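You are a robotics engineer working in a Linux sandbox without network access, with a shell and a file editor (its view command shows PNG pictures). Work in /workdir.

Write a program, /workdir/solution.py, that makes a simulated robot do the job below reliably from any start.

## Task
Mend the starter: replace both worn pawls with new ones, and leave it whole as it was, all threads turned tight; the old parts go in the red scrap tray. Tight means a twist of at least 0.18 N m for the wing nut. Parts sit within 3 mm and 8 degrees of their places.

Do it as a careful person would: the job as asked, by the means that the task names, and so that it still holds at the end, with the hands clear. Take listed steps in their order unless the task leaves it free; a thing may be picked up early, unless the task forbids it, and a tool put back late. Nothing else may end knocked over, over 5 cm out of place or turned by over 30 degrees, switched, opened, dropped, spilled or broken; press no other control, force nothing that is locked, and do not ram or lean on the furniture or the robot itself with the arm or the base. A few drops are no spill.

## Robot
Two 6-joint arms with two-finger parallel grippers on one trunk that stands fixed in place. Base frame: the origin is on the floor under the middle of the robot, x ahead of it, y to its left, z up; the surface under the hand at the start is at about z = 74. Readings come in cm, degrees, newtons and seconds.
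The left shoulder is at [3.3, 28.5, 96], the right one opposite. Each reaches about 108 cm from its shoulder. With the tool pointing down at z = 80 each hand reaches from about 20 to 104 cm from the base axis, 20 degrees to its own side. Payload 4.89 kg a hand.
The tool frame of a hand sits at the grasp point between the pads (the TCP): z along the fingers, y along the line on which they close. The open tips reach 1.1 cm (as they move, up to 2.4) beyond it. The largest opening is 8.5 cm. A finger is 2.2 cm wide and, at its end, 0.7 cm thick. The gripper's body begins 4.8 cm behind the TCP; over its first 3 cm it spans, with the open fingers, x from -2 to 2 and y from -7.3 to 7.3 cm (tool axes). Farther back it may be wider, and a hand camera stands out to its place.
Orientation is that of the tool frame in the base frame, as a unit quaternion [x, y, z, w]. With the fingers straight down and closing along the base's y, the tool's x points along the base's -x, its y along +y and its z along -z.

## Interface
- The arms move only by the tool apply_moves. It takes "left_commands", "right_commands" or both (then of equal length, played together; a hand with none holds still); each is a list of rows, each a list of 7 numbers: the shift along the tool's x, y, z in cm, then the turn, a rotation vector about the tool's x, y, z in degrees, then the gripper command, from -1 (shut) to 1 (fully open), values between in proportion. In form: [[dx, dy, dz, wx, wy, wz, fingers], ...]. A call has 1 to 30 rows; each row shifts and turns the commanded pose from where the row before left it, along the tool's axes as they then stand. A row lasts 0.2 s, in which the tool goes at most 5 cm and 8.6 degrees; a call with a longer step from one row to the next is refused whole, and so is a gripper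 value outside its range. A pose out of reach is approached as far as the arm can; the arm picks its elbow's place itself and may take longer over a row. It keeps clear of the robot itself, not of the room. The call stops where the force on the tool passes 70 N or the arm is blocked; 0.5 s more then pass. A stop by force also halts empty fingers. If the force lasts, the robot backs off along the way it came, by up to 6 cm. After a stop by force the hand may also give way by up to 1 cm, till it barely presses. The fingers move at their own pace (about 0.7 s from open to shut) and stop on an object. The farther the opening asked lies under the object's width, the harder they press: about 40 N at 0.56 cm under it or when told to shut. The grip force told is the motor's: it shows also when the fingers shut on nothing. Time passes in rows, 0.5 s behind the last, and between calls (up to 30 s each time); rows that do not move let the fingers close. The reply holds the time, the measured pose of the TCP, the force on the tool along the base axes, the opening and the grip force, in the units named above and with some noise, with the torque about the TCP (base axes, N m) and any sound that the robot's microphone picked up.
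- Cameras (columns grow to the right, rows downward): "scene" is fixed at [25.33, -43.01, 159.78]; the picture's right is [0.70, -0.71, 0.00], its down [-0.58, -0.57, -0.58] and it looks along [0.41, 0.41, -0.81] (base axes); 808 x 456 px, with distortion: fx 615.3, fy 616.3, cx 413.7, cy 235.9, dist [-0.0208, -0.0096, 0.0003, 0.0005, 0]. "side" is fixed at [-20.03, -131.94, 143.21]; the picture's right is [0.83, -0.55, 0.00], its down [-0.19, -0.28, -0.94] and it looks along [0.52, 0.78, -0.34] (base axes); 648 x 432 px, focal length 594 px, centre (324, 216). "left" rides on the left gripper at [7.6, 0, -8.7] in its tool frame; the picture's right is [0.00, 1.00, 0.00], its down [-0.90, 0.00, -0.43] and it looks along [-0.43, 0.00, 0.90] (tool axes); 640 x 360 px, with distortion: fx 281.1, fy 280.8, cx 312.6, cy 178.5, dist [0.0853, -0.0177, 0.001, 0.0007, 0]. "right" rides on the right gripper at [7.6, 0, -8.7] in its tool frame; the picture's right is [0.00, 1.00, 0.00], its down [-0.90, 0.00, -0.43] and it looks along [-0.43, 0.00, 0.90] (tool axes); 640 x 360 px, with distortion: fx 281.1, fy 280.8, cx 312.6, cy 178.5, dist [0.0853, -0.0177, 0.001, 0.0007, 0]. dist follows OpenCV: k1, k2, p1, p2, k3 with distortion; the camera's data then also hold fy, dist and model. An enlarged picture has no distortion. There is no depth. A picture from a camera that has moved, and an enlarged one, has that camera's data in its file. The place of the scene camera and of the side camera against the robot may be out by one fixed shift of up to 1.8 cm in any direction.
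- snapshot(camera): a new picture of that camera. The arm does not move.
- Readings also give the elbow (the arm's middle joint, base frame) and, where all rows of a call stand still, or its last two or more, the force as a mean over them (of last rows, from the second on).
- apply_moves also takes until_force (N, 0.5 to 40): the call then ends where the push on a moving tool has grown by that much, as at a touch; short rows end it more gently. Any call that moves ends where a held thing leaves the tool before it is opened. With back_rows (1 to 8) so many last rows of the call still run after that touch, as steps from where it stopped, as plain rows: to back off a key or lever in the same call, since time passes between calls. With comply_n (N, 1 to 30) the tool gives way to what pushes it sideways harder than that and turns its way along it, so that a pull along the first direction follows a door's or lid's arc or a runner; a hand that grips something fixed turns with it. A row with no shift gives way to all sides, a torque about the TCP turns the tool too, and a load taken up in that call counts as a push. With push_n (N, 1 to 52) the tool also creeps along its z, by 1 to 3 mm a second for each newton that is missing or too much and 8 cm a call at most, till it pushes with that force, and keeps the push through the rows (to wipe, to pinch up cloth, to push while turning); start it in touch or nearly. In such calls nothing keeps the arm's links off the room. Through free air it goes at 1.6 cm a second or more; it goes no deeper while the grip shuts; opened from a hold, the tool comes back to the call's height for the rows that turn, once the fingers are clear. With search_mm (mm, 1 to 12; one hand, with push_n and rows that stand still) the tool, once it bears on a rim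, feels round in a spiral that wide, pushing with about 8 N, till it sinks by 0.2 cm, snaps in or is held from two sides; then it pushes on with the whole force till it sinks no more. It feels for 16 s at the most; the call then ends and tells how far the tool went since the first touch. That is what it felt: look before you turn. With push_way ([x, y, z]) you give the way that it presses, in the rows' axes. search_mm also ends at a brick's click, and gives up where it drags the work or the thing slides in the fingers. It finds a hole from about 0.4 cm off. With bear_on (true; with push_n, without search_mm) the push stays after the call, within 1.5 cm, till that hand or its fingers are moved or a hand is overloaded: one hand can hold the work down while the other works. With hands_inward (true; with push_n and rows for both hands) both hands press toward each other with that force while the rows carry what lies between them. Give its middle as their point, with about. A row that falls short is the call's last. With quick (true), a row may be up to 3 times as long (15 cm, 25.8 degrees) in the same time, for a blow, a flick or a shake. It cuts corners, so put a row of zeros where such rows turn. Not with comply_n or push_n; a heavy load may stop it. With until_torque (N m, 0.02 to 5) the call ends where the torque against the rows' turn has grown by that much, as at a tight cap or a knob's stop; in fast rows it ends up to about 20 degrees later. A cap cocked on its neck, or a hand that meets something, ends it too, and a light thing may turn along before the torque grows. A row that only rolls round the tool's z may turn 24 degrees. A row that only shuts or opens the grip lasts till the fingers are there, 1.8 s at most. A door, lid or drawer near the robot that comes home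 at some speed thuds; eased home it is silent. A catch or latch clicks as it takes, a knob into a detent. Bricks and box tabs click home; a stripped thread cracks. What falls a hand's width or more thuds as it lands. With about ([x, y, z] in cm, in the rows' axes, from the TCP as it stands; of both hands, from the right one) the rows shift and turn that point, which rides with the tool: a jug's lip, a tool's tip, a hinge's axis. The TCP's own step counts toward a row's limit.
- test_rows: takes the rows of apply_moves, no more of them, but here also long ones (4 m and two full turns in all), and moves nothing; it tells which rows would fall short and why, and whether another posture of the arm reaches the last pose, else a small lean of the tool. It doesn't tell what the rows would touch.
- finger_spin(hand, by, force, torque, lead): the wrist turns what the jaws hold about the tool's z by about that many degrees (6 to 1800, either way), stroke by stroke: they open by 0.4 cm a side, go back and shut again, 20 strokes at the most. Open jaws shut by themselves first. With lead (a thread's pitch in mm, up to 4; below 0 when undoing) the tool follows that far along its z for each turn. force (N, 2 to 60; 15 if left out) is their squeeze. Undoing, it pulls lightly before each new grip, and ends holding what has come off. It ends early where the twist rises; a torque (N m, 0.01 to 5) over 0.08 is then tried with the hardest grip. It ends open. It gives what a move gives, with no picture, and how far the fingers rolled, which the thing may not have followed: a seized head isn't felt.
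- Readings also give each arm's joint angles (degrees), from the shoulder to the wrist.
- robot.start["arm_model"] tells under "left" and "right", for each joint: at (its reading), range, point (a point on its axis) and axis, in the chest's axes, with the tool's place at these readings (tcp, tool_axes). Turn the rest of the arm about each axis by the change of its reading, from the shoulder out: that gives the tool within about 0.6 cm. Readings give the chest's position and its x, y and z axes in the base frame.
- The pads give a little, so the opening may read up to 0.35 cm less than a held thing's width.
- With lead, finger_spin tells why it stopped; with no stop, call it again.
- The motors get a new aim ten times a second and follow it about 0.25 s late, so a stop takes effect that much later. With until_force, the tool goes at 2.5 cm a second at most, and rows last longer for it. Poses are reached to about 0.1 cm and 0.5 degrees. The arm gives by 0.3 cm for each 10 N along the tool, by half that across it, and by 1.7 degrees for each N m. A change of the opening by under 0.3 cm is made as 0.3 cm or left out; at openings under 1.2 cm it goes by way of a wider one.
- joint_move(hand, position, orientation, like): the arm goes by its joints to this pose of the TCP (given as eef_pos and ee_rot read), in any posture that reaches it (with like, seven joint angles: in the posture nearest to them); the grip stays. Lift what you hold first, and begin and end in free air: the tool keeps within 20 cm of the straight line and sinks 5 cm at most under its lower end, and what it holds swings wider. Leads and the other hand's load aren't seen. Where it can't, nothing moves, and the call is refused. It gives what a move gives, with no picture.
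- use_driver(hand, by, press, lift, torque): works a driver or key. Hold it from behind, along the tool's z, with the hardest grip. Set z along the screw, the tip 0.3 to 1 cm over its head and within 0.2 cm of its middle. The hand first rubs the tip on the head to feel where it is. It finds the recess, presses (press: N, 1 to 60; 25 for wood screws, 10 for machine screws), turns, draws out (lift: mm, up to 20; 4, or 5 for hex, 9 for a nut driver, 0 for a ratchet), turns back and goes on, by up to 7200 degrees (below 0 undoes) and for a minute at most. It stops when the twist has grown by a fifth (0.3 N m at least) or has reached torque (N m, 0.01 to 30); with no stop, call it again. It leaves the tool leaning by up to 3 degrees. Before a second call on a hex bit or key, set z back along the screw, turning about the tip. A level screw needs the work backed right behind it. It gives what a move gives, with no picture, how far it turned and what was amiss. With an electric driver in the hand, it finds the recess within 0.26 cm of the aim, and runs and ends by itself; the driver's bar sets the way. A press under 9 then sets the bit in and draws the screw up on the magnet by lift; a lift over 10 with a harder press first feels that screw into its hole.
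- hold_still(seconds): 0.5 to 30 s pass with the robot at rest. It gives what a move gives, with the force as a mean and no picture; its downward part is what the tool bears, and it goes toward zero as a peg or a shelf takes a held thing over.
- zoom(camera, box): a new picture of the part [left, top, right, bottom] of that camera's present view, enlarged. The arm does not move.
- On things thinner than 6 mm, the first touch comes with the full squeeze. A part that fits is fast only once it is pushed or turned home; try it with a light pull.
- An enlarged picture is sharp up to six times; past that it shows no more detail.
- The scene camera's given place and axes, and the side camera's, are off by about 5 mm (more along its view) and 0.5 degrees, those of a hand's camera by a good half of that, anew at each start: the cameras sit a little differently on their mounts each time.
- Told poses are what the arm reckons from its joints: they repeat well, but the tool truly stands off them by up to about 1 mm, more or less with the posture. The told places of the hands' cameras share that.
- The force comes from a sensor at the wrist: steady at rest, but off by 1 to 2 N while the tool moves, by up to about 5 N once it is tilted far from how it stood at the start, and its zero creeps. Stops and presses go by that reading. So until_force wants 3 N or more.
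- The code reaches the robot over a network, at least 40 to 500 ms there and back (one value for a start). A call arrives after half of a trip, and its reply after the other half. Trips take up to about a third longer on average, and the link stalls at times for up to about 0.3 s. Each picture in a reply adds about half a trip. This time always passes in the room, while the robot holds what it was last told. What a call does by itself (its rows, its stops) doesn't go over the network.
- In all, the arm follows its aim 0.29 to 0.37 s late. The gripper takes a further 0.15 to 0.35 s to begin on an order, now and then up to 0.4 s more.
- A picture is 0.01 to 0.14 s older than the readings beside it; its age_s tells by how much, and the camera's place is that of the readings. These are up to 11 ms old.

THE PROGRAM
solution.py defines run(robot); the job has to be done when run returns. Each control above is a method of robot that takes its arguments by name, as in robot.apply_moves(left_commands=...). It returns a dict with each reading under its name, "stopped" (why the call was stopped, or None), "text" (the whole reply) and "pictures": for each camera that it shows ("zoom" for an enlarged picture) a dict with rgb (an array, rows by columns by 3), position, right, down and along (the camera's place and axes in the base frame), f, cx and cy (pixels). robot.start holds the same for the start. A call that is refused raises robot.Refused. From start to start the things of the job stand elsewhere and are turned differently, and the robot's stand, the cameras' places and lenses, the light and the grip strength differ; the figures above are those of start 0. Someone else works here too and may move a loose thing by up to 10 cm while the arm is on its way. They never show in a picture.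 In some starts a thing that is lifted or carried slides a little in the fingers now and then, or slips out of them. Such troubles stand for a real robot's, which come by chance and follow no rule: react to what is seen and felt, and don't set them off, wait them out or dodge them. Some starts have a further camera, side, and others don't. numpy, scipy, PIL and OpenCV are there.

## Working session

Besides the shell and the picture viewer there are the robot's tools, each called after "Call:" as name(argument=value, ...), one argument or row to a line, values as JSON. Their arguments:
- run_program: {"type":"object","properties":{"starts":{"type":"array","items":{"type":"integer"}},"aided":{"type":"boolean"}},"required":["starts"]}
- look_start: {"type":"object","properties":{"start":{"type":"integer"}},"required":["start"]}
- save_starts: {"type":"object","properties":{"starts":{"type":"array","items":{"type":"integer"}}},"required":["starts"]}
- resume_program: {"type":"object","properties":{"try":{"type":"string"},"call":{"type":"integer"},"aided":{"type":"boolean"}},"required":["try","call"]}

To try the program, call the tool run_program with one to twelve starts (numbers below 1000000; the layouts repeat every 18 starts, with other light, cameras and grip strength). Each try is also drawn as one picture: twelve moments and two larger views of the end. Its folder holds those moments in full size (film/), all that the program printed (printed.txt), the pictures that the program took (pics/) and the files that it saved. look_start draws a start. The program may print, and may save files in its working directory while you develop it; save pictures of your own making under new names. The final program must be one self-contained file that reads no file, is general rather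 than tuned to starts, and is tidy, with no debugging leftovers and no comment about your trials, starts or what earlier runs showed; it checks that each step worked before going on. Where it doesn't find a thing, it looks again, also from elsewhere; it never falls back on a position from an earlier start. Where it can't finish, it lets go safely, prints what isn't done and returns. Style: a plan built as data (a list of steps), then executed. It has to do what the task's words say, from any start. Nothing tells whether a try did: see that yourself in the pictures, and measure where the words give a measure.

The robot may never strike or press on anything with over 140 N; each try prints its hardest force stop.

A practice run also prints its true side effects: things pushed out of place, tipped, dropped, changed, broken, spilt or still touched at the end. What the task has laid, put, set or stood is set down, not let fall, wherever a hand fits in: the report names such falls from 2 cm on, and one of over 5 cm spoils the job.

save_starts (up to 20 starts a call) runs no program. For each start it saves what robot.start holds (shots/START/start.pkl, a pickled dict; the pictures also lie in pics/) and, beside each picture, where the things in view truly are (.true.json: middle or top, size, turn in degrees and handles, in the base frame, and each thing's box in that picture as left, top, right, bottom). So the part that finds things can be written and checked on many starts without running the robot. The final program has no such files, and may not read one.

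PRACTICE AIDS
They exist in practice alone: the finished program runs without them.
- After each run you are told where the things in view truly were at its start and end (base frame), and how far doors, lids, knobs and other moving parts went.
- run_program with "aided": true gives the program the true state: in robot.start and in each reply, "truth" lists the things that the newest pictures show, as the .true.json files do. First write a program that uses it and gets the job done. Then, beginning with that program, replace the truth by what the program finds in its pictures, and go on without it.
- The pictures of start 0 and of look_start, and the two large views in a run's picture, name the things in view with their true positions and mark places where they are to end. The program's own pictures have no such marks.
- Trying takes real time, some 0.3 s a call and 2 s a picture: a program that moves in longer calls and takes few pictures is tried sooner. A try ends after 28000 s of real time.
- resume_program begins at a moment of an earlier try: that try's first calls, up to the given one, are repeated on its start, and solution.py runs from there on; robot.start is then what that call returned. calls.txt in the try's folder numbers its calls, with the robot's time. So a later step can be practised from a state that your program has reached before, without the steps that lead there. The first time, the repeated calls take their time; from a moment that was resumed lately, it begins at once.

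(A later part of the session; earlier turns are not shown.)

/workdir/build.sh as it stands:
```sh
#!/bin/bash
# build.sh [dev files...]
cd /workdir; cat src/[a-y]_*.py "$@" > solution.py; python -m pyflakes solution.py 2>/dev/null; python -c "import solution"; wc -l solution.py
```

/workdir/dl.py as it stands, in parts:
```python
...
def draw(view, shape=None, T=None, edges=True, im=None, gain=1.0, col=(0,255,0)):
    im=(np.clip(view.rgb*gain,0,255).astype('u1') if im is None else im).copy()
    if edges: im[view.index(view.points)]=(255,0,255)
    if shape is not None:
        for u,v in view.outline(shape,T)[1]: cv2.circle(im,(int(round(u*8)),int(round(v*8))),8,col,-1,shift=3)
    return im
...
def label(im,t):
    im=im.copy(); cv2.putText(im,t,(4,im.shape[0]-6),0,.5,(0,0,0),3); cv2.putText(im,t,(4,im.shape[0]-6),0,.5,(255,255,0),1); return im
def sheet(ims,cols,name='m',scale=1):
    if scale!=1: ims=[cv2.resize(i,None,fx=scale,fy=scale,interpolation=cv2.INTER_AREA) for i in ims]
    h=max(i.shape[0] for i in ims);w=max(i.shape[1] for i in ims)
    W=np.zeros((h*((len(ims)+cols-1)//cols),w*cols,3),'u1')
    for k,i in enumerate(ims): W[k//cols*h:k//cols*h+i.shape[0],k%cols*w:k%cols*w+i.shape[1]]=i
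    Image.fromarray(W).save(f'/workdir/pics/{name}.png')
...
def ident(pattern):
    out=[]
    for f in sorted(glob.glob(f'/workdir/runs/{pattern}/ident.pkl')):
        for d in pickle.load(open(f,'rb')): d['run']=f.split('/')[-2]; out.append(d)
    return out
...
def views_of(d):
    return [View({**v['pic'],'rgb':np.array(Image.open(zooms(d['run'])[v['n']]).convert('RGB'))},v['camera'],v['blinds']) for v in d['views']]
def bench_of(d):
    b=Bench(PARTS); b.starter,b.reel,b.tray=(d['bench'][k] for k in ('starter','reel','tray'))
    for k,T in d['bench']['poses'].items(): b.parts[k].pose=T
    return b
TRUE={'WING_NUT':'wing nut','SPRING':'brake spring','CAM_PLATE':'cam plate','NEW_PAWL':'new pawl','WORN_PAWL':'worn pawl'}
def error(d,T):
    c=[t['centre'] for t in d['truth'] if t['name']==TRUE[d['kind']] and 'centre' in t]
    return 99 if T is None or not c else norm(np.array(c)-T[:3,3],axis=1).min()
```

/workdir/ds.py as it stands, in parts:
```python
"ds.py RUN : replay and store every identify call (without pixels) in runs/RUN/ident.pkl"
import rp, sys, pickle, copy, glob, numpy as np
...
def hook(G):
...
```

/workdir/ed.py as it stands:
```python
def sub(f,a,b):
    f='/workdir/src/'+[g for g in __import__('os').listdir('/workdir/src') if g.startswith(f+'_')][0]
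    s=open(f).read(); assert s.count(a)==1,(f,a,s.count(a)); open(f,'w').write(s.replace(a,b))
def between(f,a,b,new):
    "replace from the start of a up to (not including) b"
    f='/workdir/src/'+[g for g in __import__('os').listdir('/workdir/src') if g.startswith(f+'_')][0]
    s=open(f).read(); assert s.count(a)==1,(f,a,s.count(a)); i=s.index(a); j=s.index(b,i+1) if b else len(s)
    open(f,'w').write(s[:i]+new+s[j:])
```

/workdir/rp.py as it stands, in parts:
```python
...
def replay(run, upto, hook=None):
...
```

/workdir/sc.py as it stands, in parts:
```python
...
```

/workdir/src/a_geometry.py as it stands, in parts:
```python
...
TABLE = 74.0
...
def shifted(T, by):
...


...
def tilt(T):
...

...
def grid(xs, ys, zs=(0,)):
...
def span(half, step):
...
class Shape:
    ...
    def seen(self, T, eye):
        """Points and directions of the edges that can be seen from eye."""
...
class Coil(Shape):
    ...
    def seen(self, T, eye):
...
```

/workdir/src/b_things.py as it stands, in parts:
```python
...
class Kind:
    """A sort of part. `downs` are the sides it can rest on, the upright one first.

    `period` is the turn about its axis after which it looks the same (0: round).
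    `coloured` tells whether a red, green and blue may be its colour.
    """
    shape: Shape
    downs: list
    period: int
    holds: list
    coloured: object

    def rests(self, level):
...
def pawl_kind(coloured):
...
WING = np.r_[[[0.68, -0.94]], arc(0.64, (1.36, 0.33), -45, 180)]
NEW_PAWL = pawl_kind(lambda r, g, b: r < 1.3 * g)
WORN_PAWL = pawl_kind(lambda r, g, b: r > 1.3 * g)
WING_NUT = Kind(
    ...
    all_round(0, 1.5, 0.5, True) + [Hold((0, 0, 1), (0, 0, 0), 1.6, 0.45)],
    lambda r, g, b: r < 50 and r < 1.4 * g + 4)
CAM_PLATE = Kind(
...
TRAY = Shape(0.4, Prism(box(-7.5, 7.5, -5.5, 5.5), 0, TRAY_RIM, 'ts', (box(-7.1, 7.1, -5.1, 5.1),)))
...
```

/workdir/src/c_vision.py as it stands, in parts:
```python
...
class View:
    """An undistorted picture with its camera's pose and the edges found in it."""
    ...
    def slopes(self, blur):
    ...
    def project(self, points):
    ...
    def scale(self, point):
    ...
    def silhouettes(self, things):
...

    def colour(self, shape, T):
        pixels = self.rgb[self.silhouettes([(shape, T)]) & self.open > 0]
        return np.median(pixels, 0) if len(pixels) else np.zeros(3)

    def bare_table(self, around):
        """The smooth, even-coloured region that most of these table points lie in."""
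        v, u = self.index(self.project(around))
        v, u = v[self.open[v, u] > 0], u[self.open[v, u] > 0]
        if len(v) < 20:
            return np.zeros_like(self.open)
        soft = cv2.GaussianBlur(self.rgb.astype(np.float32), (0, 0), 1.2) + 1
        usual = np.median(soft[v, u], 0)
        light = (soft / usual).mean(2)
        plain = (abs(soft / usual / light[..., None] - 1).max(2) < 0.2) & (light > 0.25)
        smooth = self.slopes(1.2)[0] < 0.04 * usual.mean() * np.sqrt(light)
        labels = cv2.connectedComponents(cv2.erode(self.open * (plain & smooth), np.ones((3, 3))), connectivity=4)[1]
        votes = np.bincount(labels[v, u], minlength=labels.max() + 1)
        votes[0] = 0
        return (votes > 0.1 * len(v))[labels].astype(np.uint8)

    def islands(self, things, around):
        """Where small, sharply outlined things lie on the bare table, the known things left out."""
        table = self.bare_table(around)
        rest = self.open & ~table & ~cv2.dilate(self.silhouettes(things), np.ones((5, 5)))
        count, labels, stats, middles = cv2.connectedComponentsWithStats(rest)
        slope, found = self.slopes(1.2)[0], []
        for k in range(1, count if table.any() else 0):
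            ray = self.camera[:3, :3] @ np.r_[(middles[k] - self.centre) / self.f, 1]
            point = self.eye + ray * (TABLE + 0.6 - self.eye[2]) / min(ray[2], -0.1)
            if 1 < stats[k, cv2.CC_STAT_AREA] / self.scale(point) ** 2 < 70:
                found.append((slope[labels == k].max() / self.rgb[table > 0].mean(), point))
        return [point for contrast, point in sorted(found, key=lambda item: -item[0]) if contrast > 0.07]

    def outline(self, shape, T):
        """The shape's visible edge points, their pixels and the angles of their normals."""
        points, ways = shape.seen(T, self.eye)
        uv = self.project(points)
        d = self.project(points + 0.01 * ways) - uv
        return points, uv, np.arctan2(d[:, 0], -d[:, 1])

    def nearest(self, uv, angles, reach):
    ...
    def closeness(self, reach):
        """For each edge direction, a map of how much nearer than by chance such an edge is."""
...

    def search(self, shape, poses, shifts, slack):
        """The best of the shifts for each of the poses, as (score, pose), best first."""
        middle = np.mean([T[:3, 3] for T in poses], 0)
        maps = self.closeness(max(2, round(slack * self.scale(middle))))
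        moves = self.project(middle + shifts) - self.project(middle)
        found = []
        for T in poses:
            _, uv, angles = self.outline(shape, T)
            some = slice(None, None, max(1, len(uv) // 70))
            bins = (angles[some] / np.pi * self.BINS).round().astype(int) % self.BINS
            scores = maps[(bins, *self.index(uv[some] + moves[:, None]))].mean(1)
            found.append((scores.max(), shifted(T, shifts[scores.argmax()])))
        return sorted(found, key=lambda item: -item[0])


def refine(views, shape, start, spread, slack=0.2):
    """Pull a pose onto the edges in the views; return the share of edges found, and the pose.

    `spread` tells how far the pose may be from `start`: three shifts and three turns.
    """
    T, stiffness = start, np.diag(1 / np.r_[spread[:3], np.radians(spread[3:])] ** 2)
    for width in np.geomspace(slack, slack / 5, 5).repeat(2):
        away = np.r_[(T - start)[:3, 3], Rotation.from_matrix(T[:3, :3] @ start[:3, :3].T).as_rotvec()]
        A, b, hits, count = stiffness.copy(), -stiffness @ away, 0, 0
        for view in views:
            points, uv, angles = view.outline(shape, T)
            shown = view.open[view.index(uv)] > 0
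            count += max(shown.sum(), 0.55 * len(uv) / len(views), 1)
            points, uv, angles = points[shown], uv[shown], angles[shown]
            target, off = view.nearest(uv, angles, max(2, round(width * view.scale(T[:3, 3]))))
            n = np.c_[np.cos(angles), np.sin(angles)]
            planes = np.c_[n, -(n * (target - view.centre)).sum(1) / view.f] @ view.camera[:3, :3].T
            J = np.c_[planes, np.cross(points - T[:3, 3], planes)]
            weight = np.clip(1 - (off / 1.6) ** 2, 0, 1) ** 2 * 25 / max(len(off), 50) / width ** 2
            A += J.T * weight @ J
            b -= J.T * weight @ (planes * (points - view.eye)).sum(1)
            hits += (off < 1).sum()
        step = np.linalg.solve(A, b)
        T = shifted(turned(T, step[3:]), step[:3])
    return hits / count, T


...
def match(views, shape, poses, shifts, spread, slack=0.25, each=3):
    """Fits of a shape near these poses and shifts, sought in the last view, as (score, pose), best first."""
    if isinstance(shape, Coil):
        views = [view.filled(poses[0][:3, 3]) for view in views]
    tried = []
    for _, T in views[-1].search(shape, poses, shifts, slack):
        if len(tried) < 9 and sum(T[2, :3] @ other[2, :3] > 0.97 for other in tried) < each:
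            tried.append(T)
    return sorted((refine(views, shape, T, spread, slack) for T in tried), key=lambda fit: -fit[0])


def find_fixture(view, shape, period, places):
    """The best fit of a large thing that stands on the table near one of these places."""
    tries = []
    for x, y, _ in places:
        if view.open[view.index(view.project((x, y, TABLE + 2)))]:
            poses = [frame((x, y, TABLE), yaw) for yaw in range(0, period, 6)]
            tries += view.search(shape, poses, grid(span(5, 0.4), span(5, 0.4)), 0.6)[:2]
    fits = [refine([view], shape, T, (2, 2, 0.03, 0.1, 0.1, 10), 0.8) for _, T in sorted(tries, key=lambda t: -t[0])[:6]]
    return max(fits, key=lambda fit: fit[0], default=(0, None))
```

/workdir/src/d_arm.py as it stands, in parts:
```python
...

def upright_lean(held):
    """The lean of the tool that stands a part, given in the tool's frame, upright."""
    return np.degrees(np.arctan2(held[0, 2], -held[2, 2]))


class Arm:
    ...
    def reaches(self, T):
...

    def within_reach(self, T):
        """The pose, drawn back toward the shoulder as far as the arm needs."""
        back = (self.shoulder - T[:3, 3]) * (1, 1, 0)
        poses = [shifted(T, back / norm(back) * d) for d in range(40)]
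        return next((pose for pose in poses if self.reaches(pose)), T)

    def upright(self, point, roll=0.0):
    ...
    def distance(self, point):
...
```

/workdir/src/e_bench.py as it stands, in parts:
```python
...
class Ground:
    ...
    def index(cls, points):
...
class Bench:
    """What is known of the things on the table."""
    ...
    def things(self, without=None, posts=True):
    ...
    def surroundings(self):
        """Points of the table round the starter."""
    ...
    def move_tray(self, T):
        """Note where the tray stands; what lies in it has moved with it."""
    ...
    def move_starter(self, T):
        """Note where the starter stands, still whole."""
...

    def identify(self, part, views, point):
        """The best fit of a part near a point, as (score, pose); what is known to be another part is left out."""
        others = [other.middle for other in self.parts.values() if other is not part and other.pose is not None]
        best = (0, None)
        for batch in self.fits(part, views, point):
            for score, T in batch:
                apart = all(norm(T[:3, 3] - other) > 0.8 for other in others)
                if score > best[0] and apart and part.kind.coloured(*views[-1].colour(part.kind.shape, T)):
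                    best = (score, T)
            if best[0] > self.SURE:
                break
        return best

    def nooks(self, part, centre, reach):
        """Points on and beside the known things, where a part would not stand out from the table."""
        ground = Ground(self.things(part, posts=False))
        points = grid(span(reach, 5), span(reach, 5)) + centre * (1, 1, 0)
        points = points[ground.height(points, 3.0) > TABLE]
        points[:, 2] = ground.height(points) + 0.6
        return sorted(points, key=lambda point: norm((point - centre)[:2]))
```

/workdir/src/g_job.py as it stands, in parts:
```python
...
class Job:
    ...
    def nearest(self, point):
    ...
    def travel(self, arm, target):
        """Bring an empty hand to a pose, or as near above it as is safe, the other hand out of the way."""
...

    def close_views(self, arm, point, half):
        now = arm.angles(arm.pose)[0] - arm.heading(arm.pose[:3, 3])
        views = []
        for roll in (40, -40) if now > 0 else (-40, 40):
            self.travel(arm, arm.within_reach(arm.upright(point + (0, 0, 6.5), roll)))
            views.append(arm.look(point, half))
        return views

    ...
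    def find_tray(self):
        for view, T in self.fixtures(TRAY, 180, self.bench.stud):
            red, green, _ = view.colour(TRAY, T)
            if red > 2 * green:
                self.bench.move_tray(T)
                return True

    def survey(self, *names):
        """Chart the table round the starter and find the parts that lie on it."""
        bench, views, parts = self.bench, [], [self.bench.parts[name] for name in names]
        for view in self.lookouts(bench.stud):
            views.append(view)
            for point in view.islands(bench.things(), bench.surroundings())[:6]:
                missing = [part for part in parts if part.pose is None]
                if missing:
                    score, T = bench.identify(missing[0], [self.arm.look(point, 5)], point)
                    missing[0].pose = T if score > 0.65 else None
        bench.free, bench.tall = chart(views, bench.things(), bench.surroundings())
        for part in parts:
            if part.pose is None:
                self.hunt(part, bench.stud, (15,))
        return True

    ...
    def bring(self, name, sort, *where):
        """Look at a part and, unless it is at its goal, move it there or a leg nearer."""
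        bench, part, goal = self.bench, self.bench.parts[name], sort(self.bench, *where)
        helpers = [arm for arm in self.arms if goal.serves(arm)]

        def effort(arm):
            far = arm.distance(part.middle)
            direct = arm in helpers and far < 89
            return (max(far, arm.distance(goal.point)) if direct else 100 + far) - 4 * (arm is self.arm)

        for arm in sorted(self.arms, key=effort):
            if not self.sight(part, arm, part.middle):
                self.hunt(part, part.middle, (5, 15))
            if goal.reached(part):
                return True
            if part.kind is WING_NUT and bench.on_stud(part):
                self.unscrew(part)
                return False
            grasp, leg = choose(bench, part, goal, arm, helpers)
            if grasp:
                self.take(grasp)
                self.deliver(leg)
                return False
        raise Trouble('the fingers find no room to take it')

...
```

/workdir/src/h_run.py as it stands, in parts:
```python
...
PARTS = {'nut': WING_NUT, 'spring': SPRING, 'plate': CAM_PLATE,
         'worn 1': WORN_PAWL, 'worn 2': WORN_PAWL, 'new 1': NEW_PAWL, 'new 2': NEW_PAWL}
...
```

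View /workdir/pics/m.png

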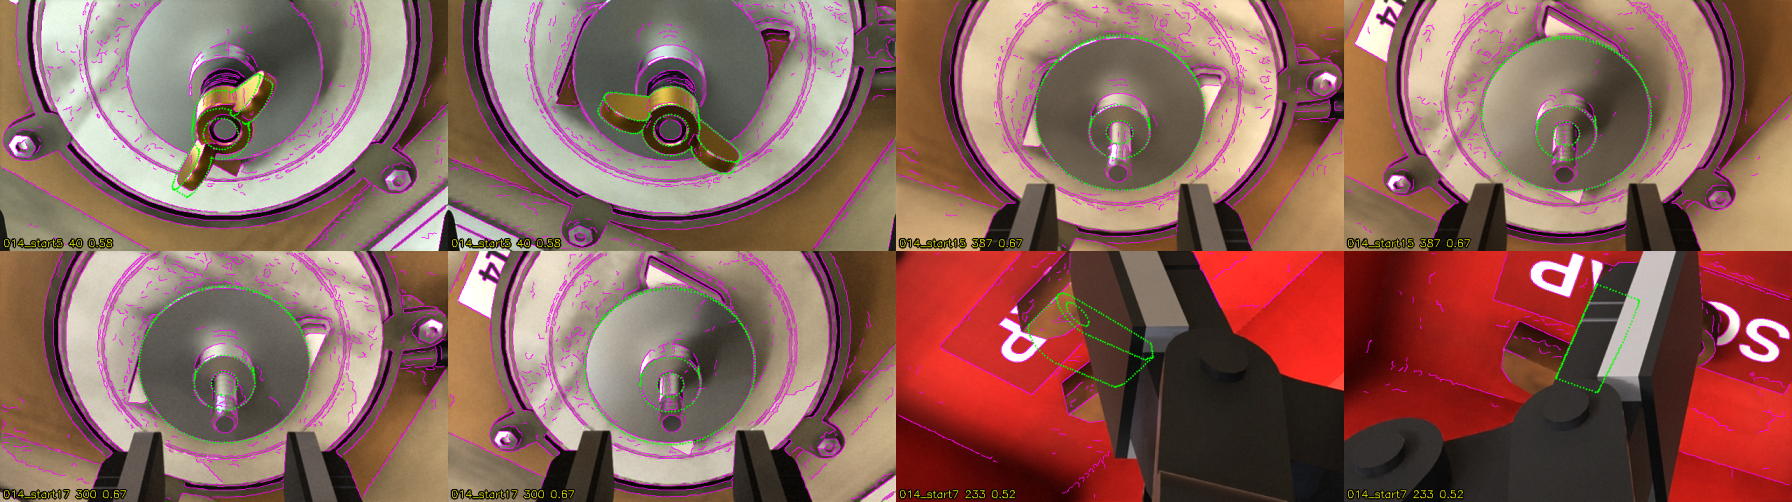

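```bash
cd /workdir; cat > e3.py <<'E'
from ed import *
between('c','    def search(self','def refine','''    def agreement(self, shape, T, shifts, slack, middle):
        """How well the shape's outline meets the edges, for each shift of a pose near `middle`."""
        maps = self.closeness(max(2, round(slack * self.scale(middle))))
        moves = self.project(middle + shifts) - self.project(middle)
        _, uv, angles = self.outline(shape, T)
        some = slice(None, None, max(1, len(uv) // 70))
        bins = (angles[some] / np.pi * self.BINS).round().astype(int) % self.BINS
        return maps[(bins, *self.index(uv[some] + moves[:, None]))].mean(1)


def search(views, shape, poses, shifts, slack):
    """The best of the shifts for each of the poses, as (score, pose), best first."""
    middle, found = np.mean([T[:3, 3] for T in poses], 0), []
    for T in poses:
        scores = sum(view.agreement(shape, T, shifts, slack, middle) for view in views)
        found.append((scores.max(), shifted(T, shifts[scores.argmax()])))
    return sorted(found, key=lambda item: -item[0])


''')
sub('c','views[-1].search(shape, poses, shifts, slack)','search(views, shape, poses, shifts, slack)')
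sub('c','these poses and shifts, sought in the last view, as','these poses and shifts, as')
sub('c','view.search(shape, poses, grid(span(5, 0.4), span(5, 0.4)), 0.6)[:2]','search([view], shape, poses, grid(span(5, 0.4), span(5, 0.4)), 0.6)[:2]')
sub('c','''    fits = [refine([view], shape, T, (2, 2, 0.03, 0.1, 0.1, 10), 0.8) for _, T in sorted(tries, key=lambda t: -t[0])[:6]]
''','''    tries.sort(key=lambda item: -item[0])
    fits = [refine([view], shape, T, (2, 2, 0.03, 0.1, 0.1, 10), 0.8) for _, T in tries[:6]]
''')
between('c','    def colour(self','    def bare_table','''    def share(self, shape, T, chosen):
        """The share of a shape's silhouette that lies in the chosen pixels."""
        inside = self.silhouettes([(shape, T)]) & self.open > 0
        return chosen[inside].mean() if inside.any() else 0

    def pixels(self, coloured):
        return coloured(*np.moveaxis(cv2.GaussianBlur(self.rgb.astype(np.float32), (0, 0), 2), -1, 0))

''')
between('c','        rest = self.open & ~table','    def outline','''        rest = self.open & ~table & ~cv2.dilate(self.silhouettes(things), np.ones((5, 5)))
        cores = cv2.distanceTransform(rest, cv2.DIST_L2, 3) > 0.55 * self.scale(around.mean(0))
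        count, labels, stats, middles = cv2.connectedComponentsWithStats(cores.astype(np.uint8))
        slope, found = cv2.dilate(self.slopes(1.2)[0] * rest, np.ones((5, 5))), []
        for k in range(1, count if table.any() else 0):
            ray = self.camera[:3, :3] @ np.r_[(middles[k] - self.centre) / self.f, 1]
            point = self.eye + ray * (TABLE + 0.6 - self.eye[2]) / min(ray[2], -0.1)
            if 0.2 < stats[k, cv2.CC_STAT_AREA] / self.scale(point) ** 2 < 60:
                found.append((slope[labels == k].max() / self.rgb[table > 0].mean(), point))
        return [point for contrast, point in sorted(found, key=lambda item: -item[0]) if contrast > 0.07]

''')
sub('b','pawl_kind(lambda r, g, b: r > 1.3 * g)','pawl_kind(lambda r, g, b: (r > 1.3 * g) & (r < 2.6 * g) & (b < 0.5 * r))')
sub('b','lambda r, g, b: r < 50 and r < 1.4 * g + 4','lambda r, g, b: (r < 50) & (r < 1.4 * g + 4)')
sub('b','`coloured` tells whether a red, green and blue may be its colour.','`coloured` tells which pixels, given as red, green and blue, may be of its colour.')
between('e','    def identify','    def nooks','''    def identify(self, part, views, point):
        """The best fit of a part near a point, as (score, pose); what is known to be another part is left out."""
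        view, shape = views[-1], part.kind.shape
        others = [other for other in self.parts.values() if other is not part and other.pose is not None]
        twins = view.silhouettes([(shape, other.pose) for other in others if other.kind is part.kind])
        may_be = view.pixels(part.kind.coloured) & (twins == 0)
        best = (0, None)
        for batch in self.fits(part, views, point):
            for score, T in batch:
                apart = all(norm(T[:3, 3] - other.middle) > 0.8 for other in others)
                if score > best[0] and apart and view.share(shape, T, may_be) > 0.4:
                    best = (score, T)
            if best[0] > self.SURE:
                break
        return best

''')
sub('g','''            red, green, _ = view.colour(TRAY, T)
            if red > 2 * green:
''','''            if view.share(TRAY, T, view.pixels(lambda r, g, b: r > 2 * g)) > 0.5:
''')
between('d','    def within_reach','    def upright','''    def within_reach(self, T, back=None):
        """The pose, drawn back as far as the arm needs: toward the shoulder, unless another way is given."""
        back = (self.shoulder - T[:3, 3]) * (1, 1, 0) if back is None else back
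        poses = [shifted(T, back / norm(back) * d) for d in range(50)]
        return next((pose for pose in poses if self.reaches(pose)), T)

''')
sub('g','''            self.travel(arm, arm.within_reach(arm.upright(point + (0, 0, 6.5), roll)))
''','''            T = arm.upright(point + (0, 0, 6.5), roll)
            self.travel(arm, arm.within_reach(T, T[:3, 0] + (0, 0, 0.7)))
''')
sub('g','''        for arm in sorted(self.arms, key=effort):
''','''        arms = [arm for arm in self.arms if arm.distance(part.middle) < 98] or [self.nearest(part.middle)]
        for arm in sorted(arms, key=effort):
''')
sub('g','missing[0].pose = T if score > 0.65 else None','missing[0].pose = T if score > 0.7 else None')
E
python e3.py; cat > t16.py <<'E'
from dl import *
import sys,time
D=ident(sys.argv[1])[int(sys.argv[2])::2]; S={}
for d in D:
    b=bench_of(d); part=b.parts[d['name']]; V=views_of(d)
    s,T=b.identify(part,V,d['point']); e0,e1=error(d,d['result'][1]),error(d,T)
    if e1<0.4: S.setdefault(d['kind'],[]).append(V[-1].share(part.kind.shape,T,V[-1].pixels(part.kind.coloured)))
    if (abs(s-d['result'][0])>0.06 and max(s,d['result'][0])>0.5) or (s>0.55 and e1>0.3): print(d['run'],d['n'],d['kind'],len(V),f"{d['result'][0]:.2f} e{e0:.1f} -> {s:.2f} e{e1:.1f}")
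print({k:np.sort(v)[:3].round(2) for k,v in S.items()})
E
export OMP_NUM_THREADS=1; (python t16.py '014_*' 0 > o0.txt 2>&1 & python t16.py '014_*' 1 > o1.txt 2>&1; wait); cat o0.txt o1.txt
```

```text
014_start13 166 CAM_PLATE 1 0.89 e0.9 -> 0.89 e0.9
014_start15 32 NEW_PAWL 1 0.61 e27.4 -> 0.99 e25.8
014_start15 47 NEW_PAWL 1 0.91 e1.6 -> 0.40 e0.8
014_start15 310 NEW_PAWL 1 0.57 e8.7 -> 0.57 e8.7
014_start15 332 NEW_PAWL 1 0.55 e16.6 -> 0.55 e16.6
014_start7 247 WORN_PAWL 1 0.69 e17.9 -> 0.69 e17.9
014_start7 249 WORN_PAWL 1 0.60 e30.8 -> 0.60 e30.8
014_start7 251 WORN_PAWL 1 0.88 e2.8 -> 0.00 e99.0
014_start7 259 WORN_PAWL 2 0.67 e1.6 -> 0.44 e0.7
014_start7 267 WORN_PAWL 2 0.57 e0.9 -> 0.40 e1.0
014_start9 17 NEW_PAWL 1 0.55 e27.8 -> 0.55 e27.8
014_start9 342 SPRING 2 0.79 e99.0 -> 0.79 e99.0
{'NEW_PAWL': array([0.99, 0.99, 1.  ]), 'WING_NUT': array([0.67, 0.68, 0.72]), 'SPRING': array([0.63, 0.7 , 0.7 ]), 'CAM_PLATE': array([1., 1., 1.]), 'WORN_PAWL': array([0.75, 0.8 , 0.8 ])}
014_start15 31 NEW_PAWL 1 0.00 e99.0 -> 0.74 e0.1
014_start15 240 NEW_PAWL 2 0.61 e0.3 -> 0.99 e0.1
014_start15 327 NEW_PAWL 1 0.58 e3.6 -> 0.71 e0.3
014_start15 331 NEW_PAWL 1 0.67 e9.8 -> 0.67 e9.8
014_start5 40 WING_NUT 2 0.58 e0.3 -> 0.89 e0.1
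014_start7 233 WORN_PAWL 2 0.52 e1.7 -> 0.44 e0.7
014_start7 250 WORN_PAWL 1 0.72 e1.6 -> 0.00 e99.0
014_start9 338 SPRING 1 0.99 e99.0 -> 0.99 e99.0
{'NEW_PAWL': array([0.82, 0.83, 0.99]), 'WING_NUT': array([0.64, 0.69, 0.71]), 'SPRING': array([0.67, 0.68, 0.68]), 'CAM_PLATE': array([1., 1., 1.]), 'WORN_PAWL': array([0.74, 0.8 , 0.82])}
```

```bash
cd /workdir; cat > t15.py <<'E'
from dl import *
import sys
ims=[]
for a in sys.argv[1:]:
    run,n=a.split(':'); d=next(d for d in ident(run) if d['n']==int(n))
    b=bench_of(d); part=b.parts[d['name']]; V=views_of(d); s,T=b.identify(part,V,d['point'])
    for v in V: ims.append(label(draw(v,part.kind.shape if T is not None else None,T,gain=1.3,edges=False),f"{run} {n} {s:.2f} z{0 if T is None else T[2,3]:.1f} t{0 if T is None else tilt(T):.0f}"))
sheet(ims,4,scale=0.6)
E
python t15.py 014_start15:32 014_start15:331 014_start15:310 014_start7:247 014_start7:249 014_start9:338 014_start9:342
```

```text
(no output)
```

View /workdir/pics/m.png

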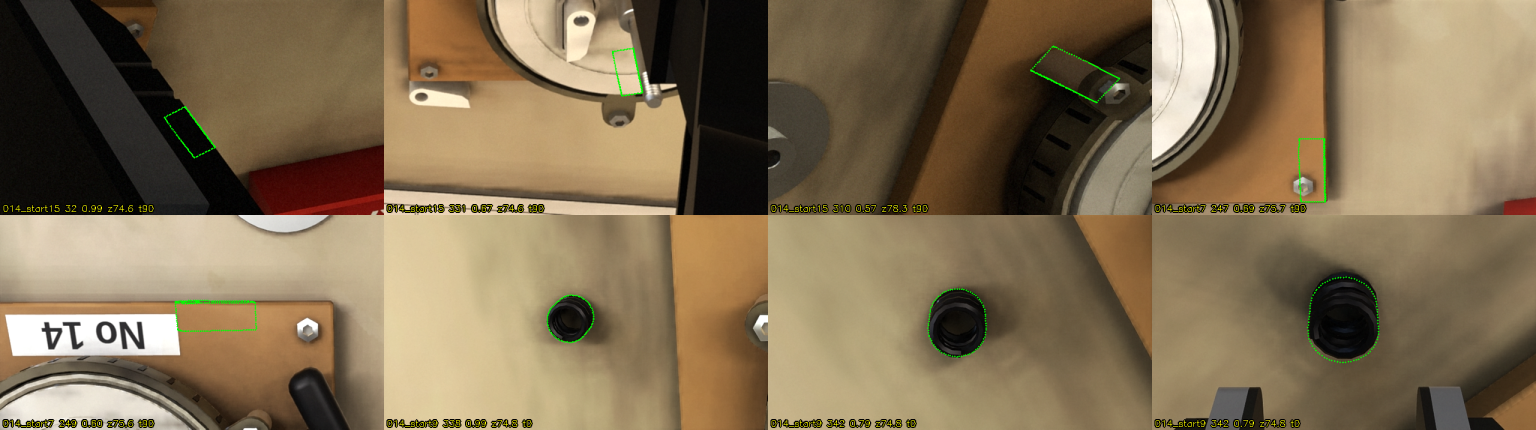

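```bash
cd /workdir; cat > e4.py <<'E'
from ed import *
sub('c','''        """The share of a shape's silhouette that lies in the chosen pixels."""
        inside = self.silhouettes([(shape, T)]) & self.open > 0
        return chosen[inside].mean() if inside.any() else 0
''','''        """The share of a shape's silhouette that shows the chosen pixels."""
        inside = self.silhouettes([(shape, T)]) > 0
        return (chosen & self.open)[inside].mean() if inside.any() else 0
''')
sub('c','''        """The shape's visible edge points, their pixels and the angles of their normals."""
        points, ways = shape.seen(T, self.eye)
        uv = self.project(points)
        d = self.project(points + 0.01 * ways) - uv
        return points, uv, np.arctan2(d[:, 0], -d[:, 1])
''','''        """The shape's visible edge points, their pixels and the angles of their normals; overlaps count once."""
        points, ways = shape.seen(T, self.eye)
        uv = self.project(points)
        d = self.project(points + 0.01 * ways) - uv
        cells = (uv / (shape.gap * self.scale(T[:3, 3]))).round() @ (1, 1e6)
        once = np.sort(np.unique(cells, return_index=True)[1])
        return points[once], uv[once], np.arctan2(d[once, 0], -d[once, 1])
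''')
sub('b','NEW_PAWL = pawl_kind(lambda r, g, b: r < 1.3 * g)','NEW_PAWL = pawl_kind(lambda r, g, b: (r > 45) & (r < 1.3 * g))')
sub('e','may_be) > 0.4','may_be) > 0.35')
E
python e4.py; sed -i 's/^print({k:np.sort(v)/print({k:np.percentile(v,[0,5,50]).round(2) for k,v in Q.items()}); print({k:np.sort(v)/; s/S={}/S={}; Q={}/; s/^    if e1<0.4: S/    if e1<0.4: Q.setdefault(d["kind"]+str(len(V)),[]).append(s); S/' t16.py
export OMP_NUM_THREADS=1; (python t16.py '014_*' 0 > o0.txt 2>&1 & python t16.py '014_*' 1 > o1.txt 2>&1; wait); cat o0.txt o1.txt | sed 's/array//g'
```

```text
014_start13 166 CAM_PLATE 1 0.89 e0.9 -> 0.88 e0.9
014_start15 24 NEW_PAWL 1 0.51 e25.0 -> 0.25 e24.6
014_start15 32 NEW_PAWL 1 0.61 e27.4 -> 0.44 e26.2
014_start15 47 NEW_PAWL 1 0.91 e1.6 -> 0.19 e1.3
014_start15 310 NEW_PAWL 1 0.57 e8.7 -> 0.42 e8.2
014_start15 332 NEW_PAWL 1 0.55 e16.6 -> 0.47 e16.6
014_start17 453 WING_NUT 2 0.84 e0.0 -> 0.90 e0.0
014_start7 247 WORN_PAWL 1 0.69 e17.9 -> 0.40 e18.1
014_start7 249 WORN_PAWL 1 0.60 e30.8 -> 0.31 e31.3
014_start7 251 WORN_PAWL 1 0.88 e2.8 -> 0.00 e99.0
014_start7 259 WORN_PAWL 2 0.67 e1.6 -> 0.00 e99.0
014_start7 267 WORN_PAWL 2 0.57 e0.9 -> 0.00 e99.0
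014_start9 17 NEW_PAWL 1 0.55 e27.8 -> 0.37 e27.6
014_start9 342 SPRING 2 0.79 e99.0 -> 0.78 e99.0
{'NEW_PAWL1': ([0.87, 0.87, 0.91]), 'WING_NUT2': ([0.85, 0.85, 0.89]), 'SPRING2': ([0.8 , 0.8 , 0.97]), 'CAM_PLATE2': ([0.75, 0.75, 0.83]), 'WORN_PAWL2': ([0.8 , 0.82, 0.94]), 'NEW_PAWL2': ([0.92, 0.92, 0.98]), 'CAM_PLATE1': ([0.98, 0.98, 0.98]), 'WING_NUT1': ([0.85, 0.85, 0.85])}
{'NEW_PAWL': ([0.72, 0.74, 0.91]), 'WING_NUT': ([0.67, 0.68, 0.72]), 'SPRING': ([0.63, 0.7 , 0.7 ]), 'CAM_PLATE': ([0.99, 0.99, 0.99]), 'WORN_PAWL': ([0.49, 0.75, 0.8 ])}
014_start12 164 CAM_PLATE 2 0.80 e0.1 -> 0.86 e0.1
014_start15 31 NEW_PAWL 1 0.00 e99.0 -> 0.73 e0.2
014_start15 240 NEW_PAWL 2 0.61 e0.3 -> 0.99 e0.1
014_start15 327 NEW_PAWL 1 0.58 e3.6 -> 0.70 e0.3
014_start15 331 NEW_PAWL 1 0.67 e9.8 -> 0.50 e9.8
014_start17 217 WORN_PAWL 2 0.73 e0.2 -> 0.81 e0.1
014_start5 17 NEW_PAWL 1 0.88 e0.1 -> 0.95 e0.1
014_start5 40 WING_NUT 2 0.58 e0.3 -> 0.92 e0.1
014_start7 233 WORN_PAWL 2 0.52 e1.7 -> 0.00 e99.0
014_start7 250 WORN_PAWL 1 0.72 e1.6 -> 0.00 e99.0
014_start9 338 SPRING 1 0.99 e99.0 -> 1.00 e99.0
{'NEW_PAWL1': ([0.7 , 0.72, 0.92]), 'WING_NUT2': ([0.77, 0.8 , 0.91]), 'SPRING2': ([0.7 , 0.76, 0.82]), 'CAM_PLATE2': ([0.66, 0.69, 0.8 ]), 'WORN_PAWL2': ([0.81, 0.83, 0.9 ]), 'NEW_PAWL2': ([0.89, 0.89, 0.98]), 'WORN_PAWL1': ([1., 1., 1.])}
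{'NEW_PAWL': ([0.81, 0.82, 0.91]), 'WING_NUT': ([0.64, 0.69, 0.71]), 'SPRING': ([0.67, 0.68, 0.68]), 'CAM_PLATE': ([0.99, 0.99, 0.99]), 'WORN_PAWL': ([0.74, 0.8 , 0.81])}
```

```bash
cd /workdir; cat > t17.py <<'E'
import rp, sys
from dl import *
run=sys.argv[1]; W=[]
def hook(G):
    def bef(v,things,around): W.append((G['DEV']['n'],v,G['DEV']['truth'],G['DEV']['job'].bench.starter,G['DEV']['job'].bench.tray))
    G['spy'](G['View'],'islands',before=bef)
    def stop(*a): raise rp.Halt
    G['spy'](G['Job'],'close_views',before=stop)
G,job,r=rp.replay(run,1000,hook)
out=[]
for n,v0,truth,st,tr in W:
    b=Bench(PARTS); b.move_starter(st); b.move_tray(tr)
    v=View(v0.picture,v0.camera,v0.blinds); res=[]
    for I in (v0.islands(job.bench.things()[:2]+b.things()[2:],b.surroundings()), v.islands(b.things(),b.surroundings())):
        P=[np.array(t['centre']) for t in truth if t['name']=='new pawl']
        res.append(f"{len(I)}:"+''.join(str(next((k for k,p in enumerate(I) if norm((p-c)[:2])<2),'-')) for c in P))
    out.append('>'.join(res))
print('R',run,'  '.join(out))
E
export OMP_NUM_THREADS=1; ls runs | grep ^014 | xargs -P2 -n1 python t17.py 2>&1 | grep -E "^R|Error"
```

```text
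Still running in the background as job /tmp/bash_jobs.1000/b8d4ef7c77a9 (pid 3100).
```

```bash
ps aux | grep t17 | head; cat /tmp/bash_jobs.1000/b8d4ef7c77a9/stdout; uptime
```

```text
agent     3105  0.0  0.0   3528  2408 ?        S    17:07   0:00 xargs -P2 -n1 python t17.py
agent     3127  0.0  0.0   4320  2688 ?        S    17:17   0:00 grep t17
 17:17:38 up  6:34,  0 users,  load average: 4.00, 3.77, 2.80
```

```bash
kill -- -3100; cd /workdir; sed -i 's/ in W:/ in list(W):/' t17.py; export OMP_NUM_THREADS=1; ls runs | grep ^014 | timeout 400 xargs -P2 -n1 python t17.py 2>&1 | grep -E "^R|Error"
```

```text
R 014_start13 5:10>4:10  6:20>3:20  4:1->2:10  5:10>4:30  5:10>3:20  4:0->2:10  4:-0>4:01
R 014_start12 2:01>3:01  3:01>4:01  3:01>2:01  3:0->5:02  2:0->4:01  1:-->1:0-  4:01>4:03
R 014_start16 2:-->2:01  3:10>4:31  0:-->2:01  4:20>14:20  3:10>4:10  2:-->2:0-  1:-0>5:01
R 014_start15 3:-0>6:21  3:-1>5:01  3:-0>4:10  5:02>5:02  3:-0>3:-0  1:-->1:0-  4:-0>5:21
R 014_start17 3:01>4:01  5:02>5:04  3:01>2:01  3:20>10:20  3:01>4:03  1:-->1:-0  4:0->6:0-
R 014_start4 2:01>4:01  4:01>4:13  4:01>2:01  6:12>10:23  3:01>3:12  1:-->2:01  5:-->6:2-
R 014_start5 5:01>3:01  3:-1>4:02  2:01>2:01  5:-1>14:12  4:-1>6:12  2:-->2:0-  3:-0>10:13
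R 014_start7 2:-0>3:01  3:01>3:02  1:-0>1:-0  2:1->8:2-  3:0->4:0-  2:-->0:--  4:1->6:03
R 014_start8 2:0->3:0-  4:21>4:31  3:0->1:0-  2:1->7:20  5:10>5:42  2:-->1:0-  2:-->7:56
R 014_start9 2:0->1:0-  5:10>4:30  2:0->3:0-  5:10>10:20  4:10>4:21  3:-->2:0-  3:10>3:21
```

```bash
cd /workdir; ./build.sh src/z_dev.py src/z_inject.py
```

```text
1594 solution.py
```

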